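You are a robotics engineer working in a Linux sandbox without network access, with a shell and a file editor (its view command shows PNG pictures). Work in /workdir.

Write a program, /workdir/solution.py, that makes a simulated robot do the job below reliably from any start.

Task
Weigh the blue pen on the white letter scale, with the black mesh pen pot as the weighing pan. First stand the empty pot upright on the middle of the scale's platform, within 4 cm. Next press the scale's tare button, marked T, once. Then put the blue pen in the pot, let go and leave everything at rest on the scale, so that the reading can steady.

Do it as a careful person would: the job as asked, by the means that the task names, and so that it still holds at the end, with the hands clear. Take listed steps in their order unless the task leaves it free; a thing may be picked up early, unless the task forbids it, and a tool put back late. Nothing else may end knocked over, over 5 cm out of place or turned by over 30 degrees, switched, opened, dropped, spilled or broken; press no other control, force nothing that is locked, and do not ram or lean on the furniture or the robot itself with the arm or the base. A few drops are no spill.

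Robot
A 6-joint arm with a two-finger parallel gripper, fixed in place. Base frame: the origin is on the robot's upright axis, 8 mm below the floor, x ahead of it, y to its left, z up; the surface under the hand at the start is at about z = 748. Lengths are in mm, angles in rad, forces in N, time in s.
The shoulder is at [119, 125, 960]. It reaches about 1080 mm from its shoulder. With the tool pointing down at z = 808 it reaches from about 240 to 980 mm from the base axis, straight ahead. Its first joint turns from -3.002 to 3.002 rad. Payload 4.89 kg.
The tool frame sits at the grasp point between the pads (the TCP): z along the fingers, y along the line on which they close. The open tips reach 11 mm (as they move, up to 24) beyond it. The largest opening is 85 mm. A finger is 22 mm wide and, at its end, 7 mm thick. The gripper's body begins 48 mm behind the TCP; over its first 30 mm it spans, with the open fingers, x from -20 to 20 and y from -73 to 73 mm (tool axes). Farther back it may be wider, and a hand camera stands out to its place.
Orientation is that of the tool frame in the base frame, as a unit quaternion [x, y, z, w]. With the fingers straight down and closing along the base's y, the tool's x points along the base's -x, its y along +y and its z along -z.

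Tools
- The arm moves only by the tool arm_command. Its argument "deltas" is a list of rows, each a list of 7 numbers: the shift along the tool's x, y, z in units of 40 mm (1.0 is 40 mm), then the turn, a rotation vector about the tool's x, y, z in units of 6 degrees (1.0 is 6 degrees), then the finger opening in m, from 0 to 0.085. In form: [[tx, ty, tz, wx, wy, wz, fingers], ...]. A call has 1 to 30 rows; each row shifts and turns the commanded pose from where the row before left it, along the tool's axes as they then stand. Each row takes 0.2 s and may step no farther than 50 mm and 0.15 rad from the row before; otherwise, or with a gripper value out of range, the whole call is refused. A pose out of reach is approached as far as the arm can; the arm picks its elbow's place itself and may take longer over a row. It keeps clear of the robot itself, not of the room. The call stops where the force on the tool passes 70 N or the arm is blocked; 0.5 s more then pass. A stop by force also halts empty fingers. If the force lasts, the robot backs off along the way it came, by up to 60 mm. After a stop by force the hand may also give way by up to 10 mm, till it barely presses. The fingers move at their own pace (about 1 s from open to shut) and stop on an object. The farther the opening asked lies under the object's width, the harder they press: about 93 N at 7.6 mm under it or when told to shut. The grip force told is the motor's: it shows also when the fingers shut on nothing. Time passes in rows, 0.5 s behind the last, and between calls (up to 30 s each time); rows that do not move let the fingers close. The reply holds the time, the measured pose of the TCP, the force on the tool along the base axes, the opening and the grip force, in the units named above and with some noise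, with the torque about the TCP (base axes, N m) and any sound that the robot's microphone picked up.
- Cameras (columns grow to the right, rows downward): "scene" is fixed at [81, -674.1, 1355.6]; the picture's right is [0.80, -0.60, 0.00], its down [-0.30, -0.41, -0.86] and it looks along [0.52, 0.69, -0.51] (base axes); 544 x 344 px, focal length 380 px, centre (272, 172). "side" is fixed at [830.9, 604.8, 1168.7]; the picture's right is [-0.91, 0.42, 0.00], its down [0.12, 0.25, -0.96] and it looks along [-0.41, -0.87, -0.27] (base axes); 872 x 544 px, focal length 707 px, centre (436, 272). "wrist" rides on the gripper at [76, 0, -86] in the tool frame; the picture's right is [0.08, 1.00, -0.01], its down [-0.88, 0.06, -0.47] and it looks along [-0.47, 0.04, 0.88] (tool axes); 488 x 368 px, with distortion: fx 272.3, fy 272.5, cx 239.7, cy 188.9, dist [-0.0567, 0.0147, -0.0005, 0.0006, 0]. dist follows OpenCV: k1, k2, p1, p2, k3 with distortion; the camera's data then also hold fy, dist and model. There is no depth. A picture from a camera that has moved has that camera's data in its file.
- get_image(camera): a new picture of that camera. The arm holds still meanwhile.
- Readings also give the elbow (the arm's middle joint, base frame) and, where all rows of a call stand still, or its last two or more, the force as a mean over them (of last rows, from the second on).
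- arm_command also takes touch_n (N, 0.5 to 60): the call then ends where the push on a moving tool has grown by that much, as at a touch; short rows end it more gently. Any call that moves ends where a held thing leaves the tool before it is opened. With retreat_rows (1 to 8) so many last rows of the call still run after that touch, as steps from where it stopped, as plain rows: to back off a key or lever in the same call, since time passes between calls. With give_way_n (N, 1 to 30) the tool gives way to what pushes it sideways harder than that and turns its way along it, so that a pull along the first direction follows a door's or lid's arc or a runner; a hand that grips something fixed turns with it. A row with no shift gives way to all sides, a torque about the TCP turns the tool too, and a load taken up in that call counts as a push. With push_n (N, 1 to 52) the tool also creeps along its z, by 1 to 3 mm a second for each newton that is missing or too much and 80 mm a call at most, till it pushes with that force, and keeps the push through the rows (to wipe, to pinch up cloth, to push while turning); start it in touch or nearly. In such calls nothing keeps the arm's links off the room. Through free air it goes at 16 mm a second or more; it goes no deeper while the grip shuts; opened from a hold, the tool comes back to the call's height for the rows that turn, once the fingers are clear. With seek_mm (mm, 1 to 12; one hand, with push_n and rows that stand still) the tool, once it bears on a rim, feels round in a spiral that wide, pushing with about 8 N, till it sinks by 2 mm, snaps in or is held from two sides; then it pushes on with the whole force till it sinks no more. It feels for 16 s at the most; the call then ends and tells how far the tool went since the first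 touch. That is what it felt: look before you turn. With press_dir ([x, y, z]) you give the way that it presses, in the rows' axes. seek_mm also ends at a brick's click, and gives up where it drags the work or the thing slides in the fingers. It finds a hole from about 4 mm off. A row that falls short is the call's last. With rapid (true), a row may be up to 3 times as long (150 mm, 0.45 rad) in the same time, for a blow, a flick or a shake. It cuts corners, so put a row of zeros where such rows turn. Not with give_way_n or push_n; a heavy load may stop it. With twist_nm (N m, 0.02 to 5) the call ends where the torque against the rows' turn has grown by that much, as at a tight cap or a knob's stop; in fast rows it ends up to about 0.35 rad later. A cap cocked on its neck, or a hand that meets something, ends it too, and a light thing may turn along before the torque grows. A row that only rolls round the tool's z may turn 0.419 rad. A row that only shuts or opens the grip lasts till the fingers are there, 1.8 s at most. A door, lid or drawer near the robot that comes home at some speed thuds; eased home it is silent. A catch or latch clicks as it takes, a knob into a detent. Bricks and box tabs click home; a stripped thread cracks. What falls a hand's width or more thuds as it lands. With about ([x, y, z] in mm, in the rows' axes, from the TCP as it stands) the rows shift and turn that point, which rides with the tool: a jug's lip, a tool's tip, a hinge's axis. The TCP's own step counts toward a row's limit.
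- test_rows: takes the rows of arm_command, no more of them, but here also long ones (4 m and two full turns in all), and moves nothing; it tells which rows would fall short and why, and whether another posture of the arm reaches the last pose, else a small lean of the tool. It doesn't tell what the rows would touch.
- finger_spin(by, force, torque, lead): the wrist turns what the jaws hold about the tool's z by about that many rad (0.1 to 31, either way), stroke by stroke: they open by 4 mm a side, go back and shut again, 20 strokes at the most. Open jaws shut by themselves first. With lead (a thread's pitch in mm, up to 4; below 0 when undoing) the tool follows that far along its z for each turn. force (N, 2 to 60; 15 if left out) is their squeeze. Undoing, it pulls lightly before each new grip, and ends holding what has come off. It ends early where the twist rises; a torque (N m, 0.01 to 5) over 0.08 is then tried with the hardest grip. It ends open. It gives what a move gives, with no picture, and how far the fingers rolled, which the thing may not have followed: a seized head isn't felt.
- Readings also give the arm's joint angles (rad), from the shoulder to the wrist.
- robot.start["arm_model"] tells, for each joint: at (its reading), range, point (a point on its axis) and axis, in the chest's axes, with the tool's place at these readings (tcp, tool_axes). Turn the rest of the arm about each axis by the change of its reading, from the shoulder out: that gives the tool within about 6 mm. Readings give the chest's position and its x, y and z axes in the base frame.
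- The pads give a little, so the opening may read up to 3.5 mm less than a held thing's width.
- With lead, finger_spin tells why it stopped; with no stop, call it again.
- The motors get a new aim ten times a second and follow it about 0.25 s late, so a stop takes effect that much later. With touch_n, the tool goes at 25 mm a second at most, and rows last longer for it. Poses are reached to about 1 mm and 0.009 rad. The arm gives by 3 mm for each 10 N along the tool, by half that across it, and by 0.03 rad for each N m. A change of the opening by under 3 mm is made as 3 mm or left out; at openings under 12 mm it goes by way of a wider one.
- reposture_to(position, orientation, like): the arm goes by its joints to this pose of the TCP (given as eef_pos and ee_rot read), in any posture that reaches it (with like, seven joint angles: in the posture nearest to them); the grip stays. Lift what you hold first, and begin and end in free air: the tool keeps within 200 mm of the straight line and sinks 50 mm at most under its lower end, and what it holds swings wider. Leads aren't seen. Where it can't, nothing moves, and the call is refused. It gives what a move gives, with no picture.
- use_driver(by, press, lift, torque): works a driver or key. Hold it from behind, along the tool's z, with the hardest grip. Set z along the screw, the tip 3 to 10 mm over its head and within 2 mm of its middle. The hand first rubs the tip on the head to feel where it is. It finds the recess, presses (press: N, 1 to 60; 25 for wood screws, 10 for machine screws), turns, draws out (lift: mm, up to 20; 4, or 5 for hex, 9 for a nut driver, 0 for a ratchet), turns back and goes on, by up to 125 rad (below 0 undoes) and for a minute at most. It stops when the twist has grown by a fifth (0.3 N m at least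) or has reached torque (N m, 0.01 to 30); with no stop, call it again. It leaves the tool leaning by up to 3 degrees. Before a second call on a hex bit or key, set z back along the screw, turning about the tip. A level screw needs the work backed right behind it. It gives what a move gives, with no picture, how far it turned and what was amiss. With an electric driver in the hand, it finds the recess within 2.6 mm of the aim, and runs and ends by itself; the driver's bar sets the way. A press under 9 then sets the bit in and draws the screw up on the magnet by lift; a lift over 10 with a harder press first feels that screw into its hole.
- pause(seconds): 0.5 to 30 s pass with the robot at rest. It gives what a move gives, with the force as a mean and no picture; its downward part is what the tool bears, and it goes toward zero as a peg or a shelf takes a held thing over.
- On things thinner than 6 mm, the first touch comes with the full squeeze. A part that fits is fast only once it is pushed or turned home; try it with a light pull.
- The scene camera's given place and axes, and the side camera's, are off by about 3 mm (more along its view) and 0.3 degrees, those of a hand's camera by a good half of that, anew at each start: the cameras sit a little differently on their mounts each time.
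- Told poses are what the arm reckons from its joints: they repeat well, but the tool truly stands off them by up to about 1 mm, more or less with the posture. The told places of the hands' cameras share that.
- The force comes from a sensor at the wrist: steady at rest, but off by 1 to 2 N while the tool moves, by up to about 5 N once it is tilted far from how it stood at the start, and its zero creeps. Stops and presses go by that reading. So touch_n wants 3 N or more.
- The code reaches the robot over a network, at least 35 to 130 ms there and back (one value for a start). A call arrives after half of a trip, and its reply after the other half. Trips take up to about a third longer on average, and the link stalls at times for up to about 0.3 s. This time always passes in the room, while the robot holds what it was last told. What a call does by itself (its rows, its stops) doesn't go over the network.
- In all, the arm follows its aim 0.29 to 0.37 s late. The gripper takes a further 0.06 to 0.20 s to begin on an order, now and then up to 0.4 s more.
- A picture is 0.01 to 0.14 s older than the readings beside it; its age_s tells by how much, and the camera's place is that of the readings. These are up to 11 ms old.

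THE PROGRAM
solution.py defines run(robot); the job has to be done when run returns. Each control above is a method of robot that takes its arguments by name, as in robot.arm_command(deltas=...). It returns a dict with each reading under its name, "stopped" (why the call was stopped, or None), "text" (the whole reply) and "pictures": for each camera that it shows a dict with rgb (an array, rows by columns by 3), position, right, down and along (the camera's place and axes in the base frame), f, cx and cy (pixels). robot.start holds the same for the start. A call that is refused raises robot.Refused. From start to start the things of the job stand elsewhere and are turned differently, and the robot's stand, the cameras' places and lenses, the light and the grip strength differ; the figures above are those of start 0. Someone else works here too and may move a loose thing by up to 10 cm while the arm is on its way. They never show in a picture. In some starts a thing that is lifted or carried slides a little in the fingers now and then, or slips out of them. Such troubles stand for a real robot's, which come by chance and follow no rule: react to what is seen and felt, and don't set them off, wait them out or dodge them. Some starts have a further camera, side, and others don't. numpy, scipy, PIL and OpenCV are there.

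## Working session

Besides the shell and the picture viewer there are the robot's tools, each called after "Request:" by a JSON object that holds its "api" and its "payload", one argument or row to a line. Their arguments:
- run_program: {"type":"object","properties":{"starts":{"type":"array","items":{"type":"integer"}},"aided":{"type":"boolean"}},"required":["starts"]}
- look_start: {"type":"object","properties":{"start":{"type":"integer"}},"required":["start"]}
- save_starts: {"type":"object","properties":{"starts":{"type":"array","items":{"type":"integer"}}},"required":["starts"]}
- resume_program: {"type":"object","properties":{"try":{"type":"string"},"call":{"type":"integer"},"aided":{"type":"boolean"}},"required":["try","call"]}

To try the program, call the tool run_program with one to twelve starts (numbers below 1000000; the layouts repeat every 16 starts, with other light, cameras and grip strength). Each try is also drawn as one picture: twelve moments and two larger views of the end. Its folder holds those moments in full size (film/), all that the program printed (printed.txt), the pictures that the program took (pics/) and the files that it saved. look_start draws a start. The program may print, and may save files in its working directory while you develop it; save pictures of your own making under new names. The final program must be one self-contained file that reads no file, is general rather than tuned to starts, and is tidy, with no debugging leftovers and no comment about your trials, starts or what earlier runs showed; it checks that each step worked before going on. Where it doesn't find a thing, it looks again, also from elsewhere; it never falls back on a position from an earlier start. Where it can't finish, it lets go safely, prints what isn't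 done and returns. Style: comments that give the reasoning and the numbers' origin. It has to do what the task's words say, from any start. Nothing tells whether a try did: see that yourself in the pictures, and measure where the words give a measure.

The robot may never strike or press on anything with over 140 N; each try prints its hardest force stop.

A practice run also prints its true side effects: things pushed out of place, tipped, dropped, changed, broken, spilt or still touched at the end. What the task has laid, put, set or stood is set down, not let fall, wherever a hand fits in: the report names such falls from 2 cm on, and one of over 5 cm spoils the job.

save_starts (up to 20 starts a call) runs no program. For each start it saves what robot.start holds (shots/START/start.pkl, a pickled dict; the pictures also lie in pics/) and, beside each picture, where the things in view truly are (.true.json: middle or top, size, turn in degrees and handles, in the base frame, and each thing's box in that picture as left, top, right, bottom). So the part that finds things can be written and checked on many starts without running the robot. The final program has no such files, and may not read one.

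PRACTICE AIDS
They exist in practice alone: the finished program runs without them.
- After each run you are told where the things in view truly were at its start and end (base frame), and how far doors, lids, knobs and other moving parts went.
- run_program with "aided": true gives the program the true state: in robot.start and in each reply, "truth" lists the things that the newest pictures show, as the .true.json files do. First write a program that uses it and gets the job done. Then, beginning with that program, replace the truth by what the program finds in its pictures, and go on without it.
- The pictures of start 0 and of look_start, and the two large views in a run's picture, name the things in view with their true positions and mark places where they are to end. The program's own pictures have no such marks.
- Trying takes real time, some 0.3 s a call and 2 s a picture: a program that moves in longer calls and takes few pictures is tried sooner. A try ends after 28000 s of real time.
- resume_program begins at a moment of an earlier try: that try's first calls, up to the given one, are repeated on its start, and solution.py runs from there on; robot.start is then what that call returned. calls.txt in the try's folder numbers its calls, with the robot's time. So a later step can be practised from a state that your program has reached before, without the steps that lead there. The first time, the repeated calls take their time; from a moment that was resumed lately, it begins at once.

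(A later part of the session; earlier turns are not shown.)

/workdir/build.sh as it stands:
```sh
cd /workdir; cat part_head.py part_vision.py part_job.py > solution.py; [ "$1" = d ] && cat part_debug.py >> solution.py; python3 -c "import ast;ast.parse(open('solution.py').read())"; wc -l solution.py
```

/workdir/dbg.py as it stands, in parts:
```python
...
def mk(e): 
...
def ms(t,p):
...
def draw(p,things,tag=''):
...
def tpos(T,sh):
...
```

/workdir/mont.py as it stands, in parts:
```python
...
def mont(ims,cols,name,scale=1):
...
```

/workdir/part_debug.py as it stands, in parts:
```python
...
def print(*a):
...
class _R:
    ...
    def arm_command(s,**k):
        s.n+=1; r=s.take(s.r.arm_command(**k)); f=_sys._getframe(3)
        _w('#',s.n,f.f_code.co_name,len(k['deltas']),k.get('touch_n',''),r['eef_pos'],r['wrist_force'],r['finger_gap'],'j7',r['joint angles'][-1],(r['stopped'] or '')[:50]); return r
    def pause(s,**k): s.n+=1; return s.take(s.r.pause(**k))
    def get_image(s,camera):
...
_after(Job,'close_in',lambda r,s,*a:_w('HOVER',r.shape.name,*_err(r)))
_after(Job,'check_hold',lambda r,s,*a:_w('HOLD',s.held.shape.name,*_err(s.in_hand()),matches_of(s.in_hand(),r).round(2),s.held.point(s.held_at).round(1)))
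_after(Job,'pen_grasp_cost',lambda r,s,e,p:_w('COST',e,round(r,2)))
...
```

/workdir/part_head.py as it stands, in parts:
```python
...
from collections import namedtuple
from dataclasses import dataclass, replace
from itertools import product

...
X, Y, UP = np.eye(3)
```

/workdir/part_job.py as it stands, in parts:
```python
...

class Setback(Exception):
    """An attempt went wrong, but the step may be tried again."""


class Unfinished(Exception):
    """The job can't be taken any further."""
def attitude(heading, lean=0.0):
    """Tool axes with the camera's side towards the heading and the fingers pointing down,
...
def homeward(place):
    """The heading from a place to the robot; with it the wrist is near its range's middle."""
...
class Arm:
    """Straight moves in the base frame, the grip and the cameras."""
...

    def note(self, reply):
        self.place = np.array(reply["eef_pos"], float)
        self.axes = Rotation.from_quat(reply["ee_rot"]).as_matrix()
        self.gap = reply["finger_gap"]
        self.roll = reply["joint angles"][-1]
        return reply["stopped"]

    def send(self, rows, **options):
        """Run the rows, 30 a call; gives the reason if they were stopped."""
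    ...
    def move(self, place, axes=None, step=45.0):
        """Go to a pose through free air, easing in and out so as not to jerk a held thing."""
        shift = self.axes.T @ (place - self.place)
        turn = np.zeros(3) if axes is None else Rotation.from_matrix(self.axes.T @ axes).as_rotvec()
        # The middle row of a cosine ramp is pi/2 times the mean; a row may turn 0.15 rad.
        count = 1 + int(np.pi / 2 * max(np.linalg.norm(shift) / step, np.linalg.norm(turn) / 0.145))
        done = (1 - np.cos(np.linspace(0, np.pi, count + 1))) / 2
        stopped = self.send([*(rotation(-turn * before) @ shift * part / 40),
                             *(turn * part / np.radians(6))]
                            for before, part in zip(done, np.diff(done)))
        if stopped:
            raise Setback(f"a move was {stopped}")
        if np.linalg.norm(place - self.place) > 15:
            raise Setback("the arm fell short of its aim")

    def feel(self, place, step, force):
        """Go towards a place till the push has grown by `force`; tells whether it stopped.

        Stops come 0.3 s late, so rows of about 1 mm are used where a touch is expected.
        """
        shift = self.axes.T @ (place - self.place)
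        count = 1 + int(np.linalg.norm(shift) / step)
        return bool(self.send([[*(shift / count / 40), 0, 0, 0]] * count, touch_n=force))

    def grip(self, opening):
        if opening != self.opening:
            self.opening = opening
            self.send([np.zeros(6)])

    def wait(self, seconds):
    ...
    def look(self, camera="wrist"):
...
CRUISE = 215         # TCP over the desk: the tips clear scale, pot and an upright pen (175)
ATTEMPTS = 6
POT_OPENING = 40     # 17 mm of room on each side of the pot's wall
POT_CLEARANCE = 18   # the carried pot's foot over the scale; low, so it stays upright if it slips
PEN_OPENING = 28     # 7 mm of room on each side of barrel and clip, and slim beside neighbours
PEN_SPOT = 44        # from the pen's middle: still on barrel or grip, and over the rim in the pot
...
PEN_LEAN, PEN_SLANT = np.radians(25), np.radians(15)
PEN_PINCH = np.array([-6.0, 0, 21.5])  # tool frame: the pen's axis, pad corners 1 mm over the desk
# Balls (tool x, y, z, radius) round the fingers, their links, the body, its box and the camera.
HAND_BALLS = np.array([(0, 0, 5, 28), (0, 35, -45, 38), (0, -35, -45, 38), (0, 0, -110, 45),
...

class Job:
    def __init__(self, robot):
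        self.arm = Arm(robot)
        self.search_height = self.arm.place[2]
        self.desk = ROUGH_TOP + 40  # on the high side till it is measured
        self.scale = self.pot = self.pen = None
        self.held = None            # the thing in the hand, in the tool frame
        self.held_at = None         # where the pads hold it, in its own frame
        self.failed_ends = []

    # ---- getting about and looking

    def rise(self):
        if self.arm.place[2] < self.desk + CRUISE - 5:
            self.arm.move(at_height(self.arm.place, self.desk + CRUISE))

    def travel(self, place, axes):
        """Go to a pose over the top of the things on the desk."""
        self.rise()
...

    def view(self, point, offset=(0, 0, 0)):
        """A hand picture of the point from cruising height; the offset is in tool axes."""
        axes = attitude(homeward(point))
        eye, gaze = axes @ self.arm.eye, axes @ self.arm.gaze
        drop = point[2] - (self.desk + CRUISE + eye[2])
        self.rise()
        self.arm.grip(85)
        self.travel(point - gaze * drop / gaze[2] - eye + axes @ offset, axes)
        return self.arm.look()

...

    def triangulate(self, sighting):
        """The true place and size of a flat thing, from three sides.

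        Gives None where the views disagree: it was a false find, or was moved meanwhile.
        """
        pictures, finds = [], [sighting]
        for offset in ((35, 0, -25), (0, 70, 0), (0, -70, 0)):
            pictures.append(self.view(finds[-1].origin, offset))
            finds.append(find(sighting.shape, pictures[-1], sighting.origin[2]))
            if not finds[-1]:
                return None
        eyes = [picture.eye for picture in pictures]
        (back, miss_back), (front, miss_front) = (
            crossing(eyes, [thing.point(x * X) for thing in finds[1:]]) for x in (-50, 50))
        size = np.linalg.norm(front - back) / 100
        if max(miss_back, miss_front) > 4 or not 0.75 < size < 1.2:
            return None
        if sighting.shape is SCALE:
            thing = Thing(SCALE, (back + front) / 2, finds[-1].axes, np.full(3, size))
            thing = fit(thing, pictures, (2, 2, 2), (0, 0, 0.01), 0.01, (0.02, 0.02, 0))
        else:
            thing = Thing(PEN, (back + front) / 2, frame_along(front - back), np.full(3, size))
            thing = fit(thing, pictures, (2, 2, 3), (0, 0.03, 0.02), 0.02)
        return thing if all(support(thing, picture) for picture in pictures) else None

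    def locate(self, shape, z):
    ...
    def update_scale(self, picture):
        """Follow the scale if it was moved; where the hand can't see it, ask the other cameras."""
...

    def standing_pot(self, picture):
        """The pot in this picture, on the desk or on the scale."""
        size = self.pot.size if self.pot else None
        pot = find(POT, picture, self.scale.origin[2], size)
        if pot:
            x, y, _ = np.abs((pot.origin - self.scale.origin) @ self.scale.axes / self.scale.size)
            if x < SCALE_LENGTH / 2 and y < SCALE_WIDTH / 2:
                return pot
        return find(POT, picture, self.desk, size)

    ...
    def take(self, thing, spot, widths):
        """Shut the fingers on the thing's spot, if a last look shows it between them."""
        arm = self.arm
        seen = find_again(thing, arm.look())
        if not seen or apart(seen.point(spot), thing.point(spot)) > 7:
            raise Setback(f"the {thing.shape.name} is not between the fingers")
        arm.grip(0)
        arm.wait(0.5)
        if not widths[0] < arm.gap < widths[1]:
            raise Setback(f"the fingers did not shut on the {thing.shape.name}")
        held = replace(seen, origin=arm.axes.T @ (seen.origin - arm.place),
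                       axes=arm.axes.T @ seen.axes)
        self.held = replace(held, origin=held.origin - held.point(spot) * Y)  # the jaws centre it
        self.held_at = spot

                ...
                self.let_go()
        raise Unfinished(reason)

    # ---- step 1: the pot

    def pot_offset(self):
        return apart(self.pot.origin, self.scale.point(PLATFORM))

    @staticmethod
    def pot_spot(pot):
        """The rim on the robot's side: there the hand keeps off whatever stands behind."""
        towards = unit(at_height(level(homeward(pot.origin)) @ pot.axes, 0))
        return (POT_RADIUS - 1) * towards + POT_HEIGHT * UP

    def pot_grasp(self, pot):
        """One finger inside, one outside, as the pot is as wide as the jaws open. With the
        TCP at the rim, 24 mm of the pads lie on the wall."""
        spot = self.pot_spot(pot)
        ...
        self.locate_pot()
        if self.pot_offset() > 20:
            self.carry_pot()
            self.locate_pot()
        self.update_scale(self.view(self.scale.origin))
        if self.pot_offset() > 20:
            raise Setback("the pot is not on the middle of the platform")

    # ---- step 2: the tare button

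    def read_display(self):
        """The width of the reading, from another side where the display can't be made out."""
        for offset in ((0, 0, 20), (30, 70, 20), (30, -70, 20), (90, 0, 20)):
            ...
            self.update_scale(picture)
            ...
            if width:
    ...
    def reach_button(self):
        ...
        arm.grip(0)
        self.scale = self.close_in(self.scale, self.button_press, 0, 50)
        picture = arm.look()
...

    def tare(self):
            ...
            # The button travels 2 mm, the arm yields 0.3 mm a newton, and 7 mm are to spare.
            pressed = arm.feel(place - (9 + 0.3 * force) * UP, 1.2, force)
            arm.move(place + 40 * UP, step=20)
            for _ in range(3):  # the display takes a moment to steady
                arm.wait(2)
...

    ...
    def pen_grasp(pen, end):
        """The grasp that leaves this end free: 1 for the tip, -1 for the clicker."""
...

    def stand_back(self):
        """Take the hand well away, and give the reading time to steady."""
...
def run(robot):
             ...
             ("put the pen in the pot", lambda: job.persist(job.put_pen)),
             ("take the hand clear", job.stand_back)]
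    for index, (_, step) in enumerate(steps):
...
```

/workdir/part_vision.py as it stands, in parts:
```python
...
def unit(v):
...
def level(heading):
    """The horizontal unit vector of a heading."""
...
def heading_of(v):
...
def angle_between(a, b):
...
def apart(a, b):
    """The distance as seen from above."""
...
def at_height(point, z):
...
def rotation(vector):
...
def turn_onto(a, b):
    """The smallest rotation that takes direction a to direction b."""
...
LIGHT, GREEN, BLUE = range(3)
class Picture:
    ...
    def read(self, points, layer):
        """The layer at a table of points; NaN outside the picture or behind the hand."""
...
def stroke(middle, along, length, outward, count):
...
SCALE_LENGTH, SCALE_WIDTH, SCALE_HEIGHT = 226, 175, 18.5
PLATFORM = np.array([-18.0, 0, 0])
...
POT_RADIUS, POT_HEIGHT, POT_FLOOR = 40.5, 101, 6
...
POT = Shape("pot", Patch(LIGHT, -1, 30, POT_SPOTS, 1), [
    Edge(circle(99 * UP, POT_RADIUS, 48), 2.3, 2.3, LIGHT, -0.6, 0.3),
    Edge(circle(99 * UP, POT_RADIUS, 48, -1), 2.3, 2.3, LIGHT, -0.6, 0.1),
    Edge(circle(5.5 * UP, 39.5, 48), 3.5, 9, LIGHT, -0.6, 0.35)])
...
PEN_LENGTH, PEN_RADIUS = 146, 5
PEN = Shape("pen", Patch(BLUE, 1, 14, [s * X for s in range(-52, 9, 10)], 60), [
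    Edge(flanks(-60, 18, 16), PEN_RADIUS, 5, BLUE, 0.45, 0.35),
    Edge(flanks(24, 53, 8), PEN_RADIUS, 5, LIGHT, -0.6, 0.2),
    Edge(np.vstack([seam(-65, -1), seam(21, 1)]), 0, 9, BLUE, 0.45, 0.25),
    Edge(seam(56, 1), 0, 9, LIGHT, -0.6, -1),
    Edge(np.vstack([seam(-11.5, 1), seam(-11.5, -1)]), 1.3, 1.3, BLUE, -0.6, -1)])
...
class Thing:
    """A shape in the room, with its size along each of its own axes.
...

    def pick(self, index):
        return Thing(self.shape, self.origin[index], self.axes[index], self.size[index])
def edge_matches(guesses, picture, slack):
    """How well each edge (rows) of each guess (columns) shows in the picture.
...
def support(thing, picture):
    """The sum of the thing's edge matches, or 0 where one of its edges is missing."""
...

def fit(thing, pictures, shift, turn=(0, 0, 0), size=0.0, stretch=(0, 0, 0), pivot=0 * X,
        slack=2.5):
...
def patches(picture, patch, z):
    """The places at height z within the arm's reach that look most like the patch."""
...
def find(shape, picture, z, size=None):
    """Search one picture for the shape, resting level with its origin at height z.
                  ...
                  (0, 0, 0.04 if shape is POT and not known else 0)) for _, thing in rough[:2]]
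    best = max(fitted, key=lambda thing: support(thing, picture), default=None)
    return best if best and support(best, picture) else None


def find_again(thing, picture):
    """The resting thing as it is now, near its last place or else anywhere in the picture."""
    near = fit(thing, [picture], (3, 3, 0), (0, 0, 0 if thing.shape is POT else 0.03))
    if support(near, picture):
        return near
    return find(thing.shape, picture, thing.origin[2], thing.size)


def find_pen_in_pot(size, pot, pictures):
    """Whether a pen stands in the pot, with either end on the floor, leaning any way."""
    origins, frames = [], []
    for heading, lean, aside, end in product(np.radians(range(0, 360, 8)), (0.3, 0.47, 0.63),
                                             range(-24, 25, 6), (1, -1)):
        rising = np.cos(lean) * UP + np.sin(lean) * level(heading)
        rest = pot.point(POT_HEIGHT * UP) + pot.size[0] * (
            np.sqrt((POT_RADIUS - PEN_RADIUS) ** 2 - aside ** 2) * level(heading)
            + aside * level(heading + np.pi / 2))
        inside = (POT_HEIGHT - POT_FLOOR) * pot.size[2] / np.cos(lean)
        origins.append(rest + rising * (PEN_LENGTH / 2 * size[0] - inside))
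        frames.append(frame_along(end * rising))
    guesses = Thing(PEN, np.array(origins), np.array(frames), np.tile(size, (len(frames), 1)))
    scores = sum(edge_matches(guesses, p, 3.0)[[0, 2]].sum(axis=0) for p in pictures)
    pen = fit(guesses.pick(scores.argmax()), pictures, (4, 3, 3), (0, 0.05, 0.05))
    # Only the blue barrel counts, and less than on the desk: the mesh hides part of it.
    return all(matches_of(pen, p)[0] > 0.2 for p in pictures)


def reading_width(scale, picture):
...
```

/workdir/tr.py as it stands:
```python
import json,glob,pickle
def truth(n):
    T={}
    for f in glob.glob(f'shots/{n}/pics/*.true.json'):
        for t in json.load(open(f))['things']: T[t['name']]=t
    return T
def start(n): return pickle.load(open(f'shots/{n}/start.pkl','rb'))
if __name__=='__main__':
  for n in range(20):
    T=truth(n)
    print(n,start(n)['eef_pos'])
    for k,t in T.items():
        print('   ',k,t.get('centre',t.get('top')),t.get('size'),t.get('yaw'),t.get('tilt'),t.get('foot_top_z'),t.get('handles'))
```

View /workdir/runs/006_start0/film.png

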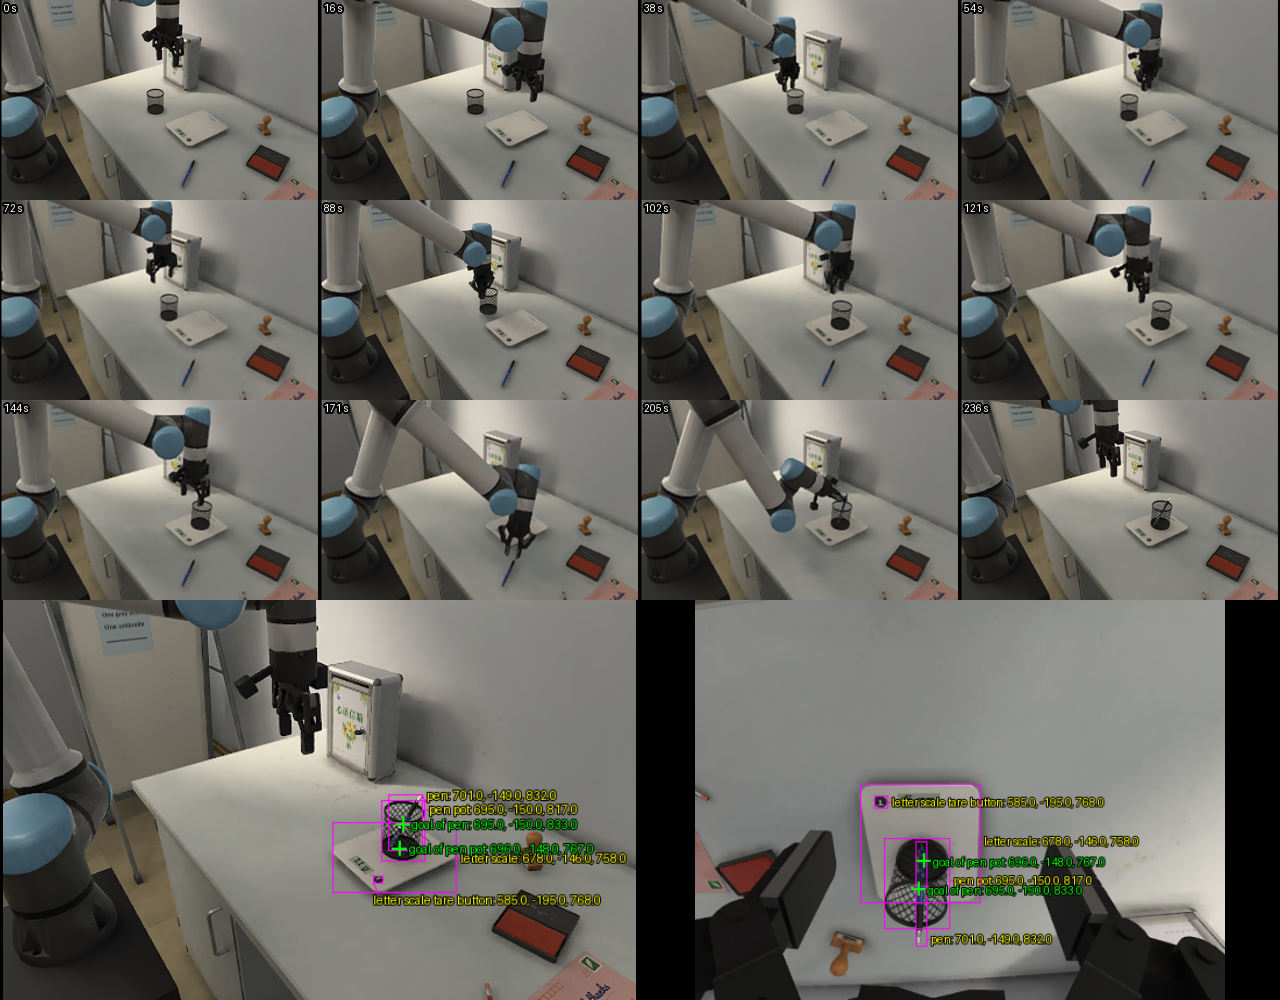

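```bash
cd /workdir; cat > ed.py <<'E'
class F:
    def __init__(s,n): s.n=n; s.s=open(n).read()
    def r(s,a,b):
        assert s.s.count(a)==1,(s.s.count(a),a); s.s=s.s.replace(a,b)
    def cut(s,a,b,new):
        i=s.s.index(a); j=s.s.index(b,i) if b else len(s.s); s.s=s.s[:i]+new+s.s[j:]
    def w(s): open(s.n,'w').write(s.s)
E
python3 - <<'E'
from ed import F
v=F('part_vision.py')
v.r("PEN_RADIUS, 5, LIGHT, -0.6, 0.2)","PEN_RADIUS, 5, LIGHT, -0.6, 0.1)")
v.cut("def find_again(","def find_pen_in_pot(",'''def find_again(thing, picture):
    """The resting thing as it is now, near its last place or else anywhere in the picture."""
    near = fit(thing, [picture], 3 * np.hypot(*thing.axes[:2]),
               (0, 0, 0 if thing.shape is POT else 0.03))
    if support(near, picture):
        return near
    return find(thing.shape, picture, thing.origin[2], thing.size)


def find_tipped_pot(picture, z, size):
    """Search one picture for the pot leaning on an edge or lying on its side at height z."""
    frames = np.array([rotation(tilt * level(heading)) for tilt in (0.22, 0.42, np.pi / 2)
                       for heading in np.arange(0, 2 * np.pi, 0.13 / np.sin(tilt))])
    axes, shifts = map(np.array, zip(*product(frames, product(*[range(-36, 37, 6)] * 2, [0]))))
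    middle = POT_HEIGHT / 2 * size[2]
    heights = z + 43 * size[0] * np.hypot(*axes[:, :2, 2].T) + middle * axes[:, 2, 2]
    fitted = []
    for place in patches(picture, POT.patch, z + middle)[:4]:
        origins = at_height(place, 0) + shifts + np.outer(heights, UP) - middle * axes[:, :, 2]
        guesses = Thing(POT, origins, axes, np.tile(size, (len(axes), 1)))
        scores = edge_matches(guesses, picture, 3.0).sum(axis=0)
        fitted += [fit(guesses.pick(index), [picture], (3, 3, 3), (0.06, 0.06, 0), pivot=50 * UP)
                   for index in np.argsort(-scores)[:2]]
    return best_of(fitted, picture)


''')
v.r('''    best = max(fitted, key=lambda thing: support(thing, picture), default=None)
    return best if best and support(best, picture) else None
''','''    return best_of(fitted, picture)
''')
v.r('''def fit(thing,''','''def best_of(things, picture):
    """The best supported of the things, or None if none is."""
    best = max(things, key=lambda thing: support(thing, picture), default=None)
    return best if best and support(best, picture) else None


def fit(thing,''')
v.r('''    def pick(self, index):''','''    def tilt(self):
        return angle_between(self.axes[:, 2], UP)

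    def pick(self, index):''')
v.w()

j=F('part_job.py')
j.r('''        self.roll = reply["joint angles"][-1]\n''','')
j.r('''
    def note(self, reply):''','''        # From the model: the first joint's axis, how far behind the TCP the last two axes
        # meet, and how far that point lies beside the plane in which the arm swings.
        model = robot.start["arm_model"]
        points, tcp = np.array(model["point"]), np.array(model["tcp"])
        self.turret = points[0]
        self.hand_length = (tcp - points[-2]) @ model["axis"][-1]
        self.side_offset = (points[-1] - points[0]) @ model["axis"][1]

    def roll_at(self, place, axes):
        """The last joint's angle at a pose."""
        wrist = place - self.hand_length * axes[:, 2] - self.turret
        swing = heading_of(wrist) - np.arcsin(min(self.side_offset / np.hypot(*wrist[:2]), 1))
        return -heading_of(np.cross(level(swing + np.pi / 2), axes[:, 2]) @ axes)

    def within_roll(self, place, axes):
        """The axes, turned about the vertical as far as the last joint's range demands."""
        roll = self.roll_at(place, axes)
        return rotation((roll - np.clip(roll, -ROLL_LIMIT, ROLL_LIMIT)) * UP) @ axes

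    def note(self, reply):''')
j.r('''class Setback(''','''ROLL_LIMIT = 2.88  # the last joint may go to 2.97 either way


class Setback(''')
j.r('''        shift = self.axes.T @ (place - self.place)
        turn = np.zeros(3) if axes is None else Rotation.from_matrix(self.axes.T @ axes).as_rotvec()
''','''        axes = self.axes if axes is None else axes
        unwind = self.roll - self.roll_at(place, axes)
        if abs(unwind) > 2.4:  # the short way round may lead past the last joint's end
            self.glide((self.place + place) / 2, rotation(unwind / 2 * UP) @ self.axes, step)
        self.glide(place, axes, step)

    def glide(self, place, axes, step):
        shift = self.axes.T @ (place - self.place)
        turn = Rotation.from_matrix(self.axes.T @ axes).as_rotvec()
''')
j.r('''        self.gap = reply["finger_gap"]\n''','''        self.gap = reply["finger_gap"]\n        self.roll = reply["joint angles"][-1]\n''')
j.r('''            raise Setback(f"a move was {stopped}")''','''            raise Setback(f"a move was {stopped.split(';')[0]}")''')
j.cut("    def feel(","    def grip(",'''    def slow_rows(self, place, step):
        shift = self.axes.T @ (place - self.place)
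        count = 1 + int(np.linalg.norm(shift) / step)
        return [[*(shift / count / 40), 0, 0, 0]] * count

    def feel(self, place, step, force):
        """Go towards a place till the push has grown by `force`; tells whether it stopped.

        Stops come 0.3 s late, so rows of about 1 mm are used where a touch is expected.
        """
        return bool(self.send(self.slow_rows(place, step), touch_n=force))

    def press(self, place, force):
        """Like feel, but draw back 30 mm in the same call, so that a key gets one clean stroke."""
        rows = self.slow_rows(place, np.linalg.norm(place - self.place) / 20)
        return bool(self.send(rows + [[0, 0, -0.25, 0, 0, 0]] * 3, touch_n=force, retreat_rows=3))

''')
j.cut("POT_CLEARANCE =","PEN_OPENING =",'''POT_CLEARANCE = 12   # the carried pot's foot over the scale: low, so that it can't fall far
''')
j.cut("# Balls (tool","class Job",'''# Boxes (tool x, y, z) round pads, links, palm, body and its side box, and the camera.
HAND_PARTS = [((-11, 11), (-29, 29), (-14, 24)), ((-20, 20), (-47, 47), (-32, -14)),
              ((-20, 20), (-68, 68), (-80, -32)), ((-63, 38), (-38, 38), (-140, -75)),
              ((60, 105), (-20, 20), (-115, -70))]
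HAND_POINTS = np.array([point for part in HAND_PARTS
                        for point in product(*(np.linspace(*span, 7) for span in part))])

# The thing in the tool frame, its spot between the pads, and the pose at which it was taken.
Hold = namedtuple("Hold", "thing spot place axes")


''')
j.cut("        self.held = None            #","    # ---- getting about",'''        self.hold = None
        self.failed_ends = []

''')
j.cut("    def view(self","    def triangulate(",'''    def view(self, point, offset=(0, 0, 0), side=None):
        """A hand picture of the point from cruising height, by default from the robot's side.

        The offset is in tool axes. Far out, where tall things stand along the back of a desk,
        the hand leans so that the wrist stays nearer to the robot.
        """
        lean = np.clip((np.hypot(*point[:2]) - 780) / 300, 0, 0.4)
        axes = attitude(homeward(point), -lean) if side is None else attitude(side)
        axes = self.arm.within_roll(point, axes, 2.6)
        eye, gaze = axes @ self.arm.eye, axes @ self.arm.gaze
        drop = point[2] - (self.desk + CRUISE + eye[2])
        self.rise()
        self.arm.grip(85)
        self.travel(point - gaze * drop / gaze[2] - eye + axes @ offset, axes)
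        return self.arm.look()

    def look_around(self):
        """Fresh pictures: from every camera, from two arcs over the desk, and behind the pot."""
        for camera in ["wrist", *self.arm.fixed_cameras]:
            yield self.arm.look(camera)
        for radius, bearing in ((560, -0.3), (560, 0.3), (400, 0.3), (400, -0.5), (560, -0.8)):
            place = at_height(radius * level(bearing), self.search_height)
            self.travel(place, attitude(homeward(place)))
            self.arm.grip(85)
            for camera in ["wrist", *self.arm.fixed_cameras]:
                yield self.arm.look(camera)
        if self.pot:
            for turn in (1.8, -1.8):
                yield self.view(self.pot.origin, (0, 0, -60), homeward(self.pot.origin) + turn)

''')
j.r("def within_roll(self, place, axes):","def within_roll(self, place, axes, limit=ROLL_LIMIT):")
j.r("-ROLL_LIMIT, ROLL_LIMIT","-limit, limit")
j.r('''        pictures, finds = [], [sighting]
''','''        side = None
        if self.pot and apart(sighting.origin, self.pot.origin) < 150:  # keep the pot out of the way
            side = heading_of(sighting.origin - self.pot.origin)
        pictures, finds = [], [sighting]
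''')
j.r("self.view(finds[-1].origin, offset))","self.view(finds[-1].origin, offset, side))")
j.cut("    def standing_pot(","    # ---- step 2",'''    def sight_pot(self, picture):
        """The pot in this picture: on the scale, on the desk, or tipped after a slip."""
        size = self.pot.size if self.pot else None
        finds = [find(POT, picture, z, size) for z in (self.desk, self.scale.origin[2])]
        if finds[1]:
            local = (finds[1].origin - self.scale.origin) @ self.scale.axes / self.scale.size
            if abs(local[0]) > SCALE_LENGTH / 2 or abs(local[1]) > SCALE_WIDTH / 2:
                finds.pop()
        if self.pot and not any(finds):
            return find_tipped_pot(picture, self.desk, size)
        return best_of(filter(None, finds), picture)

    def measure_pot(self, sighting):
        """Look at the pot from two sides; gives the pictures if they agree on its pose."""
        pictures = [self.view(sighting.point(50 * UP), (10, y, 0)) for y in (40, -40)]
        pot = self.sight_pot(pictures[1]) or self.sight_pot(pictures[0])
        if not pot:
            return None
        if not self.pot:
            pot = fit(pot, pictures, (2, 2, 2), size=0.02, stretch=(0, 0, 0.03))
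        tipped = fit(pot, pictures, (3, 3, 6), (0.08, 0.08, 0), pivot=50 * UP)
        # Propped on the scale's edge it leans 13 degrees or more; the fit errs by 2.
        if tipped.tilt() > np.radians(6):
            pot = tipped
        else:
            pot = fit(replace(tipped, axes=np.eye(3)), pictures, (2, 2, 2))
        if not all(support(pot, picture) for picture in pictures):
            return None
        self.pot = pot
        return pictures

    def locate_pot(self):
        """Measure the pot, searching for it unless it is near where it last was."""
        last = [self.pot] if self.pot else []
        for sighting in chain(last, map(self.sight_pot, self.look_around())):
            pictures = sighting and self.measure_pot(sighting)
            if pictures:
                return pictures
        raise Setback("the pot is nowhere to be seen")

    def close_in(self, thing, grasp, opening, distance):
        """Stop short of the thing's grasp, and correct the aim by a picture from there."""
        place, axes = grasp(thing)
        self.arm.grip(opening)
        self.travel(place - distance * axes[:, 2], axes)
        seen = find_again(thing, self.arm.look())
        if not seen or apart(grasp(seen)[0], place) > 12:
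            raise Setback(f"the {thing.shape.name} is no longer where it was")
        self.arm.move(grasp(seen)[0] - distance * axes[:, 2], axes)
        return seen

    # ---- holding things

    def in_tool_frame(self, thing):
        arm = self.arm
        return replace(thing, origin=(thing.origin - arm.place) @ arm.axes,
                       axes=arm.axes.T @ thing.axes)

    def holding(self):
        """Whether the thing is still there: empty fingers shut to 0, the pot's wall leaves 5 mm."""
        return self.hold is not None and self.arm.gap > 1.5

    def in_hand(self):
        """The held thing in the base frame."""
        arm, thing = self.arm, self.hold.thing
        if not self.holding():
            raise Setback(f"the {thing.shape.name} has slipped out of the fingers")
        return replace(thing, origin=arm.place + arm.axes @ thing.origin, axes=arm.axes @ thing.axes)

    def take(self, thing, spot, long_axis, widths):
        """Shut the fingers on the thing's spot, if a last look shows it between them."""
        arm = self.arm
        seen = find_again(thing, arm.look())
        if not seen or apart(seen.point(spot), thing.point(spot)) > 7:
            raise Setback(f"the {thing.shape.name} is not between the fingers")
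        arm.grip(0)
        arm.wait(0.5)
        if not widths[0] < arm.gap < widths[1]:
            raise Setback(f"the fingers did not shut on the {thing.shape.name}")
        # The jaws centre the spot and line the thing up with the pads.
        held = self.in_tool_frame(seen)
        along = held.axes @ long_axis
        axes = turn_onto(along, along * (1, 0, 1)) @ held.axes
        origin = held.point(spot) * (1, 0, 1) - axes @ (spot * held.size)
        self.hold = Hold(replace(held, origin=origin, axes=axes), spot, arm.place, arm.axes)

    def check_hold(self, shift, turn):
        """See how the held thing sits now; a wider search catches a larger slide."""
        picture = self.arm.look()
        expected = self.in_hand()
        seen, far = (fit(expected, [picture], np.multiply(shift, wide), np.multiply(turn, wide),
                         pivot=self.hold.spot, slack=2.5 * wide) for wide in (1, 3))
        if support(far, picture) > support(seen, picture) + 0.1:
            seen = far
        if support(seen, picture):
            self.hold = self.hold._replace(thing=self.in_tool_frame(seen))
        return picture

    def tcp_for(self, spot, target, axes):
        """Where the TCP has to be for a spot of the held thing to lie on the target."""
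        return target - axes @ self.hold.thing.point(spot)

    def release(self):
        """Open the fingers and draw them out along their own length."""
        arm = self.arm
        self.hold = None
        arm.grip(max(arm.opening, PEN_OPENING))
        if arm.place[2] < self.desk + CRUISE - 5:
            arm.move(arm.place - 45 * arm.axes[:, 2], step=15)

    def let_go(self):
        """Put back what is still held, free the fingers and lift the hand clear."""
        if self.holding():
            above = self.hold.place + 40 * UP
            self.arm.move(at_height(self.arm.place, self.desk + CRUISE + 60))
            self.arm.move(at_height(above, self.arm.place[2]), self.hold.axes)
            self.arm.move(above)
            self.arm.feel(self.hold.place, 2, 4)
        self.release()
        self.rise()

    def persist(self, step):
        """Try a step again after a setback: once with what is held, then from a new grasp."""
        kept = False
        for _ in range(ATTEMPTS):
            try:
                return step()
            except Setback as setback:
                reason = str(setback)
                print(f"Setback: {reason}.")
            kept = self.holding() and not kept
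            if not kept:
                with suppress(Setback):
                    self.let_go()
        raise Unfinished(reason)

    # ---- step 1: the pot

    def pot_centred(self, tolerance):
        return (apart(self.pot.origin, self.scale.point(PLATFORM)) < tolerance
                and self.pot.tilt() < np.radians(6))

    def pot_spot(self, pot):
        """Where the rim is taken: on the robot's side, which keeps the hand off whatever stands
        behind; on a lying pot, at half height on the side away from the scale."""
        side = level(homeward(pot.origin))
        if pot.tilt() > np.pi / 4:
            side = np.cross(UP, pot.axes[:, 2])
            side *= np.copysign(1, side @ (self.pot.origin - self.scale.origin))
        return (POT_RADIUS - 1) * unit(at_height(side @ pot.axes, 0)) + POT_HEIGHT * UP

    def pot_grasp(self, pot):
        """One finger inside and one outside, since the pot is as wide as the jaws open."""
        spot = self.pot_spot(pot)
        if pot.tilt() > np.pi / 4:
            # Into a lying pot's mouth at 45 degrees: a quarter turn then stands it up.
            axes = attitude(heading_of(-pot.axes[:, 2]), np.pi / 4)
            axes = self.arm.within_roll(pot.point(spot), axes)
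            return pot.point(spot) - 4 * axes[:, 2], axes
        # With the TCP 7 mm under the rim, 31 of the pads' 37 mm lie on the wall.
        y, z = pot.axes @ unit(at_height(-spot, 0)), -pot.axes[:, 2]
        return pot.point(spot) + 7 * z, np.column_stack([np.cross(y, z), y, z])

    def pick_pot(self):
        pot = self.close_in(self.pot, self.pot_grasp, POT_OPENING, 55)
        if self.arm.feel(self.pot_grasp(pot)[0], 5, 5):
            raise Setback("the fingers met something over the pot")
        self.take(pot, self.pot_spot(pot), UP, (2, 14))

    def lift_pot(self):
        """Hold the pot level, with its foot just higher than the scale."""
        arm, pot = self.arm, self.in_hand()
        foot = at_height(pot.origin, self.scale.origin[2] + POT_CLEARANCE)
        axes = turn_onto(pot.axes[:, 2], UP) @ arm.axes
        if pot.tilt() > np.radians(8):  # its foot needs room to swing
            arm.move(arm.place + (20 + 70 * np.sin(pot.tilt())) * UP, step=15)
            if pot.tilt() > np.pi / 4:  # the hand will lean: turn its wrist to the robot's side
                axes = rotation((heading_of(foot) - heading_of(axes[:, 2])) * UP) @ axes
            arm.move(arm.place, axes)
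            foot = at_height(self.in_hand().origin, foot[2])
        elif pot.tilt() < np.radians(3):  # no more than the fit's own error
            axes = arm.axes
        arm.move(self.tcp_for(0 * UP, foot, axes), axes, 15)

    def set_pot_down(self):
        """Carry the pot over the platform in short stages, looking at its seat in the fingers
        and at the scale after each, and lower it till the platform bears it."""
        arm = self.arm
        self.lift_pot()
        for _ in range(10):
            self.update_scale(self.check_hold((2, 2, 4), (0.04, 0.04, 0)))
            self.pot, goal = self.in_hand(), self.scale.point(PLATFORM) + POT_CLEARANCE * UP
            way = apart(self.pot.origin, goal)
            if self.pot.tilt() > np.radians(4) or self.pot.origin[2] < goal[2] - 4:
                self.lift_pot()
            elif way < 5:
                break
            stage = goal + at_height(self.pot.origin - goal, 0) * max(1 - 110 / max(way, 1), 0)
            arm.move(self.tcp_for(0 * UP, stage, arm.axes), step=25)
        below = self.in_hand().origin[2] - self.scale.origin[2]
        landed = arm.feel(arm.place - (below + 12) * UP, 1.5, 3)
        self.pot = self.in_hand()
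        if not landed:
            raise Setback("the pot did not meet the platform")
        self.release()

    def stand_pot(self, tolerance=20):
        """Get the pot to the platform's middle. Half of the 40 mm allowed leaves room for
        errors, and for the hand at the button."""
        if not self.hold:
            self.locate_pot()
        if self.hold or not self.pot_centred(tolerance):
            if not self.hold:
                self.pick_pot()
            self.set_pot_down()
            self.locate_pot()
        self.update_scale(self.view(self.scale.origin))
        if not self.pot_centred(tolerance):
            raise Setback("the pot is not upright on the middle of the platform")

''')
j.r("        arm.grip(0)\n        self.scale = self.close_in","        self.scale = self.close_in")
j.r('''            pressed = arm.feel(place - (9 + 0.3 * force) * UP, 1.2, force)
            arm.move(place + 40 * UP, step=20)
''','''            pressed = arm.press(place - (9 + 0.3 * force) * UP, force)
''')
j.cut("    @staticmethod\n    def pen_grasp(","    def stand_back(",'''    def pen_grasp(self, pen, end):
        """The grasp that leaves this end free: 1 for the tip, -1 for the clicker.

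        Where the wrist can't roll quite far enough, the jaws turn the pen the rest of the way.
        """
        spot = pen.point(-end * PEN_SPOT * X)
        axes = self.arm.within_roll(spot, attitude(heading_of(end * pen.axes[:, 0]), PEN_LEAN))
        return spot - axes @ PEN_PINCH, axes

    def pen_grasp_cost(self, end, picture):
        """How awkward the grasp is, in rad of wrist roll; infinite where the pot is in the way."""
        place, axes = self.pen_grasp(self.pen, end)
        hand, mouth = place + HAND_POINTS @ axes.T, self.pot.point(POT_HEIGHT * UP)
        room = np.maximum(apart(hand, mouth) - POT_RADIUS * self.pot.size[0],
                          hand[:, 2] - mouth[2]).min()
        if room < 4:
            return np.inf
        # Where the fingers land the ground should be plain: no pencil, no edge of the scale.
        x, y = np.meshgrid(np.arange(-12, 13, 2), np.r_[-25:-11:2, 13:27:2])
        ground = picture.read(self.pen.point(np.dstack([x - end * PEN_SPOT, y, 0 * x])), LIGHT)
        ground = ground[np.isfinite(ground)]
        cluttered = ground.size > 0 and ground.min() < 0.7 * ground.max()
        # Tall things stand along the back of a desk, so the wrist should not lean far out.
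        wrist = place - self.arm.hand_length * axes[:, 2]
        outreach = max(np.hypot(*wrist[:2]) - 780, 0) / 30
        return (abs(self.arm.roll_at(place, axes)) + outreach + 3 * cluttered + 3 * (room < 25)
                + 4 * self.failed_ends.count(end))

    def pick_pen(self):
        arm = self.arm
        self.pen = self.locate(PEN, self.desk + PEN_RADIUS)
        picture = arm.look()
        cost, end = min((self.pen_grasp_cost(end, picture), end) for end in (1, -1))
        if np.isinf(cost):
            raise Setback("there is no room for the hand at the pen")
        self.failed_ends.append(end)  # till this grasp has worked
        pen = self.close_in(self.pen, lambda seen: self.pen_grasp(seen, end), PEN_OPENING, 35)
        place = self.pen_grasp(pen, end)[0]
        # The desk's height is felt, since every millimetre of pad beside the pen counts.
        touched = arm.feel(place + 12 * UP, 4, 4) or arm.feel(place - 9 * UP, 1, 3)
        if arm.place[2] > place[2] + 5:
            raise Setback("the fingers met something beside the pen")
        if touched:
            arm.move(arm.place + 0.8 * UP)
        self.take(pen, -end * PEN_SPOT * X, X, (6, 16))
        self.failed_ends.clear()
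        # Clear of the desk's flat things, or of the pot where that is within the pen's sweep.
        near_pot = apart(arm.place, self.pot.origin) < 220
        arm.move(at_height(arm.place, self.desk + (170 if near_pot else 110)), step=30)

    def pen_over(self, point, foot):
        """The pose that holds the pen at its slant, its foot over the point and 25 mm higher
        than the pot's rim."""
        home = homeward(point)
        axes = attitude(home, PEN_LEAN + PEN_SLANT - np.pi / 2)
        slant = np.sin(PEN_SLANT) * level(home) - np.cos(PEN_SLANT) * UP
        # A pen that has swung in the fingers is made up for by 20 degrees at most: beyond
        # that it may be hanging loose, and would only follow the hand.
        direction = axes @ self.hold.thing.axes @ foot
        swing = min(angle_between(direction, slant), np.radians(20))
        axes = rotation(unit(np.cross(direction, slant)) * swing) @ axes
        target = at_height(point, self.pot.point(POT_HEIGHT * UP)[2] + 25)
        return self.tcp_for(foot, target, axes), axes

    def stand_pen(self):
        """Lower the pen's free end to the pot's floor and let it lean on the far rim."""
        arm = self.arm
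        foot = -unit(self.hold.spot) * PEN_LENGTH / 2
        # The pen is turned upright short of the pot, so that it can't sweep over the rim.
        way = apart(arm.place, self.pot.origin)
        place, axes = self.pen_over(self.pot.origin, foot)
        short = arm.place + (self.pot.origin - arm.place) * max(1 - 160 / max(way, 1), 0)
        arm.move(at_height(short, place[2]), axes)

        # Aim at the pot's mouth, till a fresh look at both pen and pot finds the foot over it.
        for _ in range(5):
            picture = self.check_hold((3, 1, 1.5), (0, 0.12, 0.02))
            self.pot = find_again(self.pot, picture) or self.pot
            if apart(self.in_hand().point(foot), self.pot.origin) < 8:
                break
            arm.move(*self.pen_over(self.pot.origin, foot), step=35)

        # With the foot this far off the middle, the shaft passes the rim as far off it.
        direction = unit(self.in_hand().axes @ foot)
        floor = self.pot.point(POT_FLOOR * UP) + at_height(direction, 0) * POT_HEIGHT / 2
        place = self.tcp_for(foot, floor, arm.axes)
        if not arm.feel(place + 12 * UP, 5, 4):
            arm.feel(place - 6 * UP, 1, 3)
        # A pen that slid down on the way touches early, but one on the rim does so 90 mm early.
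        if self.in_hand().point(foot)[2] > floor[2] + 35:
            raise Setback("the pen caught on the pot")
        self.release()

    def pen_in_pot(self):
        pictures = self.locate_pot()
        return find_pen_in_pot(self.pen.size, self.pot, pictures)

    def put_pen(self):
        if not self.hold:
            if self.pen and self.pen_in_pot():  # it may have slipped out into the pot
                return
            self.pick_pen()
        self.stand_pen()
        if not self.pen_in_pot():
            raise Setback("the pen is not to be seen in the pot")

''')
j.r('''             ("take the hand''','''             ("see that the pot is still in place", lambda: job.persist(lambda: job.stand_pot(34))),
             ("take the hand''')
j.w()
h=F('part_head.py'); h.r("from dataclasses","from contextlib import suppress\nfrom dataclasses"); h.r("import product","import chain, product"); h.w()
d=F('part_debug.py'); d.r("s.held.shape.name","s.hold.thing.shape.name"); d.r("s.held.point(s.held_at)","s.hold.thing.point(s.hold.spot)")
d.r("f=_sys._getframe(3)\n","f=_sys._getframe(3)\n        if f.f_code.co_name=='move': f=f.f_back\n"); d.w()
E
sh build.sh d; python3 - <<'E'
import sys; sys.path.insert(0,'/workdir')
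import solution as S, numpy as np
from tr import start
class R: pass
for n in (0,7,14):
    r=R(); r.start=start(n); a=S.Arm(r); print(a.turret,a.hand_length,a.side_offset,a.roll,a.roll_at(a.place,a.axes))
print(a.roll_at(np.array([550.1,-566,771.9]),S.attitude(np.radians(152-180),S.PEN_LEAN)),2.573)
E
```

```text
1125 solution.py
[60.  0.  0.] 242.12720999999996 133.99761 -0.438 -0.43749298413027443
[60.  0.  0.] 241.99068 133.99512000000001 0.113 0.11329427962328194
[60.  0.  0.] 242.08751999999998 133.99781999999996 -1.253 -1.2528964940256047
2.556640629867327 2.573
```

Request:
{"api": "run_program", "payload": {
  "starts": [5,1,15,12],
  "aided": true
}}

```text
start 5: the program ran to its end; ended at 416 s after 289 calls; force stops 0; side effects: none; picture: runs/007_start5/film.png
truly, at the start (base frame, mm): pen pot middle [608.0, -9.0, 795.0], turned 132.0 degrees; letter scale pan top [647.0, -257.0, 763.0], turned -81.0 degrees; letter scale tare button middle [550.0, -330.0, 764.0], slid to -0.0 (shut 0.0, open 2.0); pen middle [471.0, -584.0, 749.0], turned -98.0 degrees
truly, at the end (base frame, mm): pen pot middle [646.0, -254.0, 814.0], turned 132.0 degrees; letter scale pan top [647.0, -257.0, 763.0], turned -81.0 degrees; letter scale tare button middle [550.0, -330.0, 764.0], slid to -0.0 (shut 0.0, open 2.0); pen middle [652.0, -257.0, 828.0], turned -20.0 degrees; letter scale middle [629.0, -260.0, 754.0], turned -81.0 degrees
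truly, parts that move: letter scale tare button slides from 0 (shut) to 2 (open) mm: -0 at the start, -0 to -0 on the way, -0 at the end; letterbox door turns from 0 (shut) to 112 (open) degrees: 0 at the start, 0 to 0 on the way, 0 at the end; top drawer slides from 0 (shut) to 394 (open) mm: 0 at the start, 0 to 0 on the way, 0 at the end; middle drawer slides from 0 (shut) to 394 (open) mm: 0 at the start, 0 to 0 on the way, 0 at the end
[41.5] Setback: the pot is not between the fingers.
[69.3] Setback: the pot is not between the fingers.
[96.4] Setback: the pot is not between the fingers.
[123.7] Setback: the pot is not between the fingers.
[264.9] Setback: a move was stopped in row 13: the held thing left the tool.
[314.5] Setback: a move was stopped in row 5: the held thing left the tool.
[416.5] Done: the pen rests in the pot on the tared scale.

start 1: the program ran to its end; ended at 200 s after 142 calls; force stops 0; side effects: none; picture: runs/007_start1/film.png
truly, at the start (base frame, mm): pen pot middle [514.0, 254.0, 750.0], turned -1.0 degrees; letter scale pan top [624.0, 0.0, 720.0], turned -64.0 degrees; letter scale tare button middle [557.0, -92.0, 721.0], slid to -0.0 (shut 0.0, open 2.0); pen middle [496.0, -194.0, 708.0], turned -87.0 degrees; pencil middle [503.0, -320.0, 707.0], turned -34.0 degrees; letter scale middle [609.0, -8.0, 712.0], turned -64.0 degrees
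truly, at the end (base frame, mm): pen pot middle [620.0, 0.0, 768.0], turned 1.0 degrees; letter scale pan top [624.0, 0.0, 720.0], turned -64.0 degrees; letter scale tare button middle [557.0, -92.0, 721.0], slid to -0.0 (shut 0.0, open 2.0); pen middle [625.0, 1.0, 782.0], turned 6.0 degrees; letter scale middle [609.0, -8.0, 712.0], turned -64.0 degrees; black key middle [804.0, 237.0, 841.0], turned 6.0 degrees
truly, parts that move: letter scale tare button slides from 0 (shut) to 2 (open) mm: -0 at the start, -0 to -0 on the way, -0 at the end; letterbox door turns from 0 (shut) to 112 (open) degrees: 0 at the start, 0 to 0 on the way, 0 at the end; letterbox lock turns from 0 (shut) to 90 (open) degrees: 0 at the start, 0 to 0 on the way, 0 at the end
[199.9] Done: the pen rests in the pot on the tared scale.

start 15: the program ran to its end; ended at 209 s after 139 calls; force stops 0; side effects: none; picture: runs/007_start15/film.png
truly, at the start (base frame, mm): pen pot middle [713.0, 10.0, 716.0], turned 135.0 degrees; letter scale pan top [785.0, -203.0, 687.0], turned -107.0 degrees; letter scale tare button middle [678.0, -224.0, 688.0], slid to -0.0 (shut 0.0, open 2.0); pen middle [639.0, -325.0, 675.0], turned -30.0 degrees; letter scale middle [769.0, -199.0, 679.0], turned -107.0 degrees
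truly, at the end (base frame, mm): pen pot middle [783.0, -199.0, 733.0], turned 132.0 degrees; letter scale pan top [785.0, -203.0, 687.0], turned -107.0 degrees; letter scale tare button middle [678.0, -224.0, 688.0], slid to -0.0 (shut 0.0, open 2.0); pen middle [788.0, -200.0, 745.0], turned 166.0 degrees; letter scale middle [769.0, -199.0, 679.0], turned -107.0 degrees
truly, parts that move: letter scale tare button slides from 0 (shut) to 2 (open) mm: -0 at the start, -0 to -0 on the way, -0 at the end; letterbox lock turns from 0 (shut) to 90 (open) degrees: 0 at the start, 0 to 0 on the way, 0 at the end; letterbox door turns from 0 (shut) to 112 (open) degrees: 0 at the start, 0 to 0 on the way, 0 at the end
[208.9] Done: the pen rests in the pot on the tared scale.

start 12: the program ran to its end; ended at 197 s after 142 calls; force stops 0; side effects: none; picture: runs/007_start12/film.png
truly, at the start (base frame, mm): pen pot middle [693.0, 177.0, 747.0], turned -81.0 degrees; letter scale pan top [693.0, -154.0, 716.0], turned -95.0 degrees; letter scale tare button middle [587.0, -199.0, 717.0], slid to -0.0 (shut 0.0, open 2.0); pen middle [496.0, -249.0, 704.0], turned 87.0 degrees; pencil middle [513.0, -470.0, 703.0], turned -138.0 degrees; letter scale middle [675.0, -153.0, 708.0], turned -95.0 degrees
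truly, at the end (base frame, mm): pen pot middle [692.0, -152.0, 764.0], turned -80.0 degrees; letter scale pan top [693.0, -154.0, 716.0], turned -95.0 degrees; letter scale tare button middle [587.0, -199.0, 717.0], slid to -0.0 (shut 0.0, open 2.0); pen middle [698.0, -149.0, 777.0], turned 170.0 degrees; letter scale middle [675.0, -153.0, 708.0], turned -95.0 degrees
truly, parts that move: letter scale tare button slides from 0 (shut) to 2 (open) mm: -0 at the start, -0 to -0 on the way, -0 at the end; letterbox lock turns from 0 (shut) to 90 (open) degrees: 0 at the start, 0 to 0 on the way, 0 at the end; letterbox door turns from 0 (shut) to 112 (open) degrees: 0 at the start, 0 to 0 on the way, 0 at the end; top drawer slides from 0 (shut) to 371 (open) mm: 0 at the start, 0 to 0 on the way, 0 at the end
[196.5] Done: the pen rests in the pot on the tared scale.
```

```bash
cd /workdir; grep -h "TRI\|HOLD pen\|COST\|INPOT\|WIDTH" runs/007_*/trace.txt | cut -c1-120 | head -60; cat > /tmp/a.py <<'E'
import sys; sys.path.insert(0,'/workdir')
from dbg import *
ims=[]
for r in ('007_start5','007_start1','007_start15','007_start12'):
  L=pickle.load(open(f'runs/{r}/log.pkl','rb'))
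  for n,e in enumerate(L):
    if e['tag']=='take' and e['gap']>35:
        p=mk(e);T=e['T']
        t=fit(Thing(POT,tpos(T,POT),np.eye(3),np.array(T['pen pot']['size'])/[82,82,101]),[p],(3,3,0))
        print(r,n,(t.origin-tpos(T,POT)).round(1),ms(t,p))
        if len(ims)<2 or r!='007_start5': ims.append(draw(p,[t],str(n)))
mont(ims[1:],4,'/tmp/a.png',.9)
E
python3 /tmp/a.py
```

```text
[12.2] TRI scale [-3.   2.5  1.7] [-2.7  2.4  1. ]
[84.0] WIDTH 48.5
[114.9] WIDTH 30.0
[128.5] TRI pen [-1.2  3.4  1.7] pitch 0.5 0 -4.8
[130.8] COST 1 2.07
[130.8] COST -1 0.59
[159.0] HOLD pen [-2.7  2.2 -1. ] pitch 74.8 74 -4.8 [0.76 0.   0.8  0.86 0.58] [-4.8  0.  19.6]
[162.7] HOLD pen [-3.8  2.1 -2.8] pitch 78.7 75 -4.8 [0.82 0.12 0.61 0.78 0.42] [-2.2  0.2 17.6]
[184.4] INPOT True
[11.8] TRI scale [-1.5  0.7  2.7] [-0.5  0.1  2. ]
[83.6] WIDTH 49.0
[113.0] WIDTH 29.5
[126.0] TRI pen [-2.2 -0.3  1.1] pitch 0.6 0 -4.0
[128.1] COST 1 0.6
[128.1] COST -1 2.09
[155.4] HOLD pen [-2.3 -1.4  2.1] pitch -74.7 76 -4.0 [0.76 0.87 0.79 0.64 0.56] [-5.1 -1.4 20.1]
[159.1] HOLD pen [-1.8 -2.1  1.7] pitch -73.9 76 -4.0 [0.59 0.88 0.79 0.7  0.61] [-6.1 -3.1 21.6]
[180.6] INPOT True
[13.0] TRI scale [-0.2 -2.  -0.4] [-0.1 -1.9 -1.2]
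[81.0] WIDTH 49.5
[110.8] WIDTH 29.5
[124.9] TRI pen [ 0.3 -0.7 -0.8] pitch -0.2 0 -3.3
[127.4] COST 1 2.87
[127.4] COST -1 2.88
[166.5] HOLD pen [ 0.3 -2.1  1.1] pitch -72.5 75 -3.3 [0.79 0.91 0.83 0.76 0.59] [-7.7 -1.1 23.9]
[170.4] HOLD pen [ 0.6 -1.9  0.8] pitch -74.7 77 -3.3 [0.8  0.8  0.83 0.8  0.61] [-7.2 -1.2 24.1]
[191.7] INPOT True
[12.6] TRI scale [-0.6  1.8  0.6] [-0.5  1.2  0. ]
[191.0] WIDTH 49.0
[220.8] WIDTH 29.5
[235.8] TRI pen [1.3 2.1 2.1] pitch 0.5 0 -4.2
[237.8] COST 1 2.47
[237.8] COST -1 3.0
[275.9] INPOT False
[289.9] TRI pen [0.7 1.3 1.9] pitch 0.8 54 -3.4
[292.2] COST 1 1.59
[292.2] COST -1 1.06
[329.0] INPOT False
[343.4] TRI pen [1.1 1.7 1.9] pitch 0.5 18 -4.0
[345.6] COST 1 1.61
[345.6] COST -1 1.05
[374.6] HOLD pen [-0.9  3.7 -0.5] pitch 76.8 75 -4.0 [0.85 0.32 0.79 0.97 0.75] [-4.7  1.4 18.6]
[378.7] HOLD pen [-1.4  2.7  0.4] pitch 75.0 74 -4.0 [0.86 0.32 0.78 0.95 0.73] [-4.6  1.4 18.5]
[400.4] INPOT True
007_start5 9 [ 1.3 -0.6  0. ] [0.54 0.47 0.36]
007_start5 13 [ 1.2 -0.7  0. ] [0.53 0.46 0.35]
007_start5 17 [ 1.3 -0.7  0. ] [0.55 0.48 0.35]
007_start5 21 [ 1.4 -0.5  0. ] [0.53 0.46 0.35]
007_start5 25 [ 1.2 -0.8  0. ] [0.54 0.45 0.36]
007_start1 9 [0.1 2.2 0. ] [0.56 0.48 0.39]
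007_start15 8 [-0.6 -0.3  0. ] [0.55 0.37 0.43]
007_start12 9 [0.1 1.5 0. ] [0.54 0.46 0.44]
```

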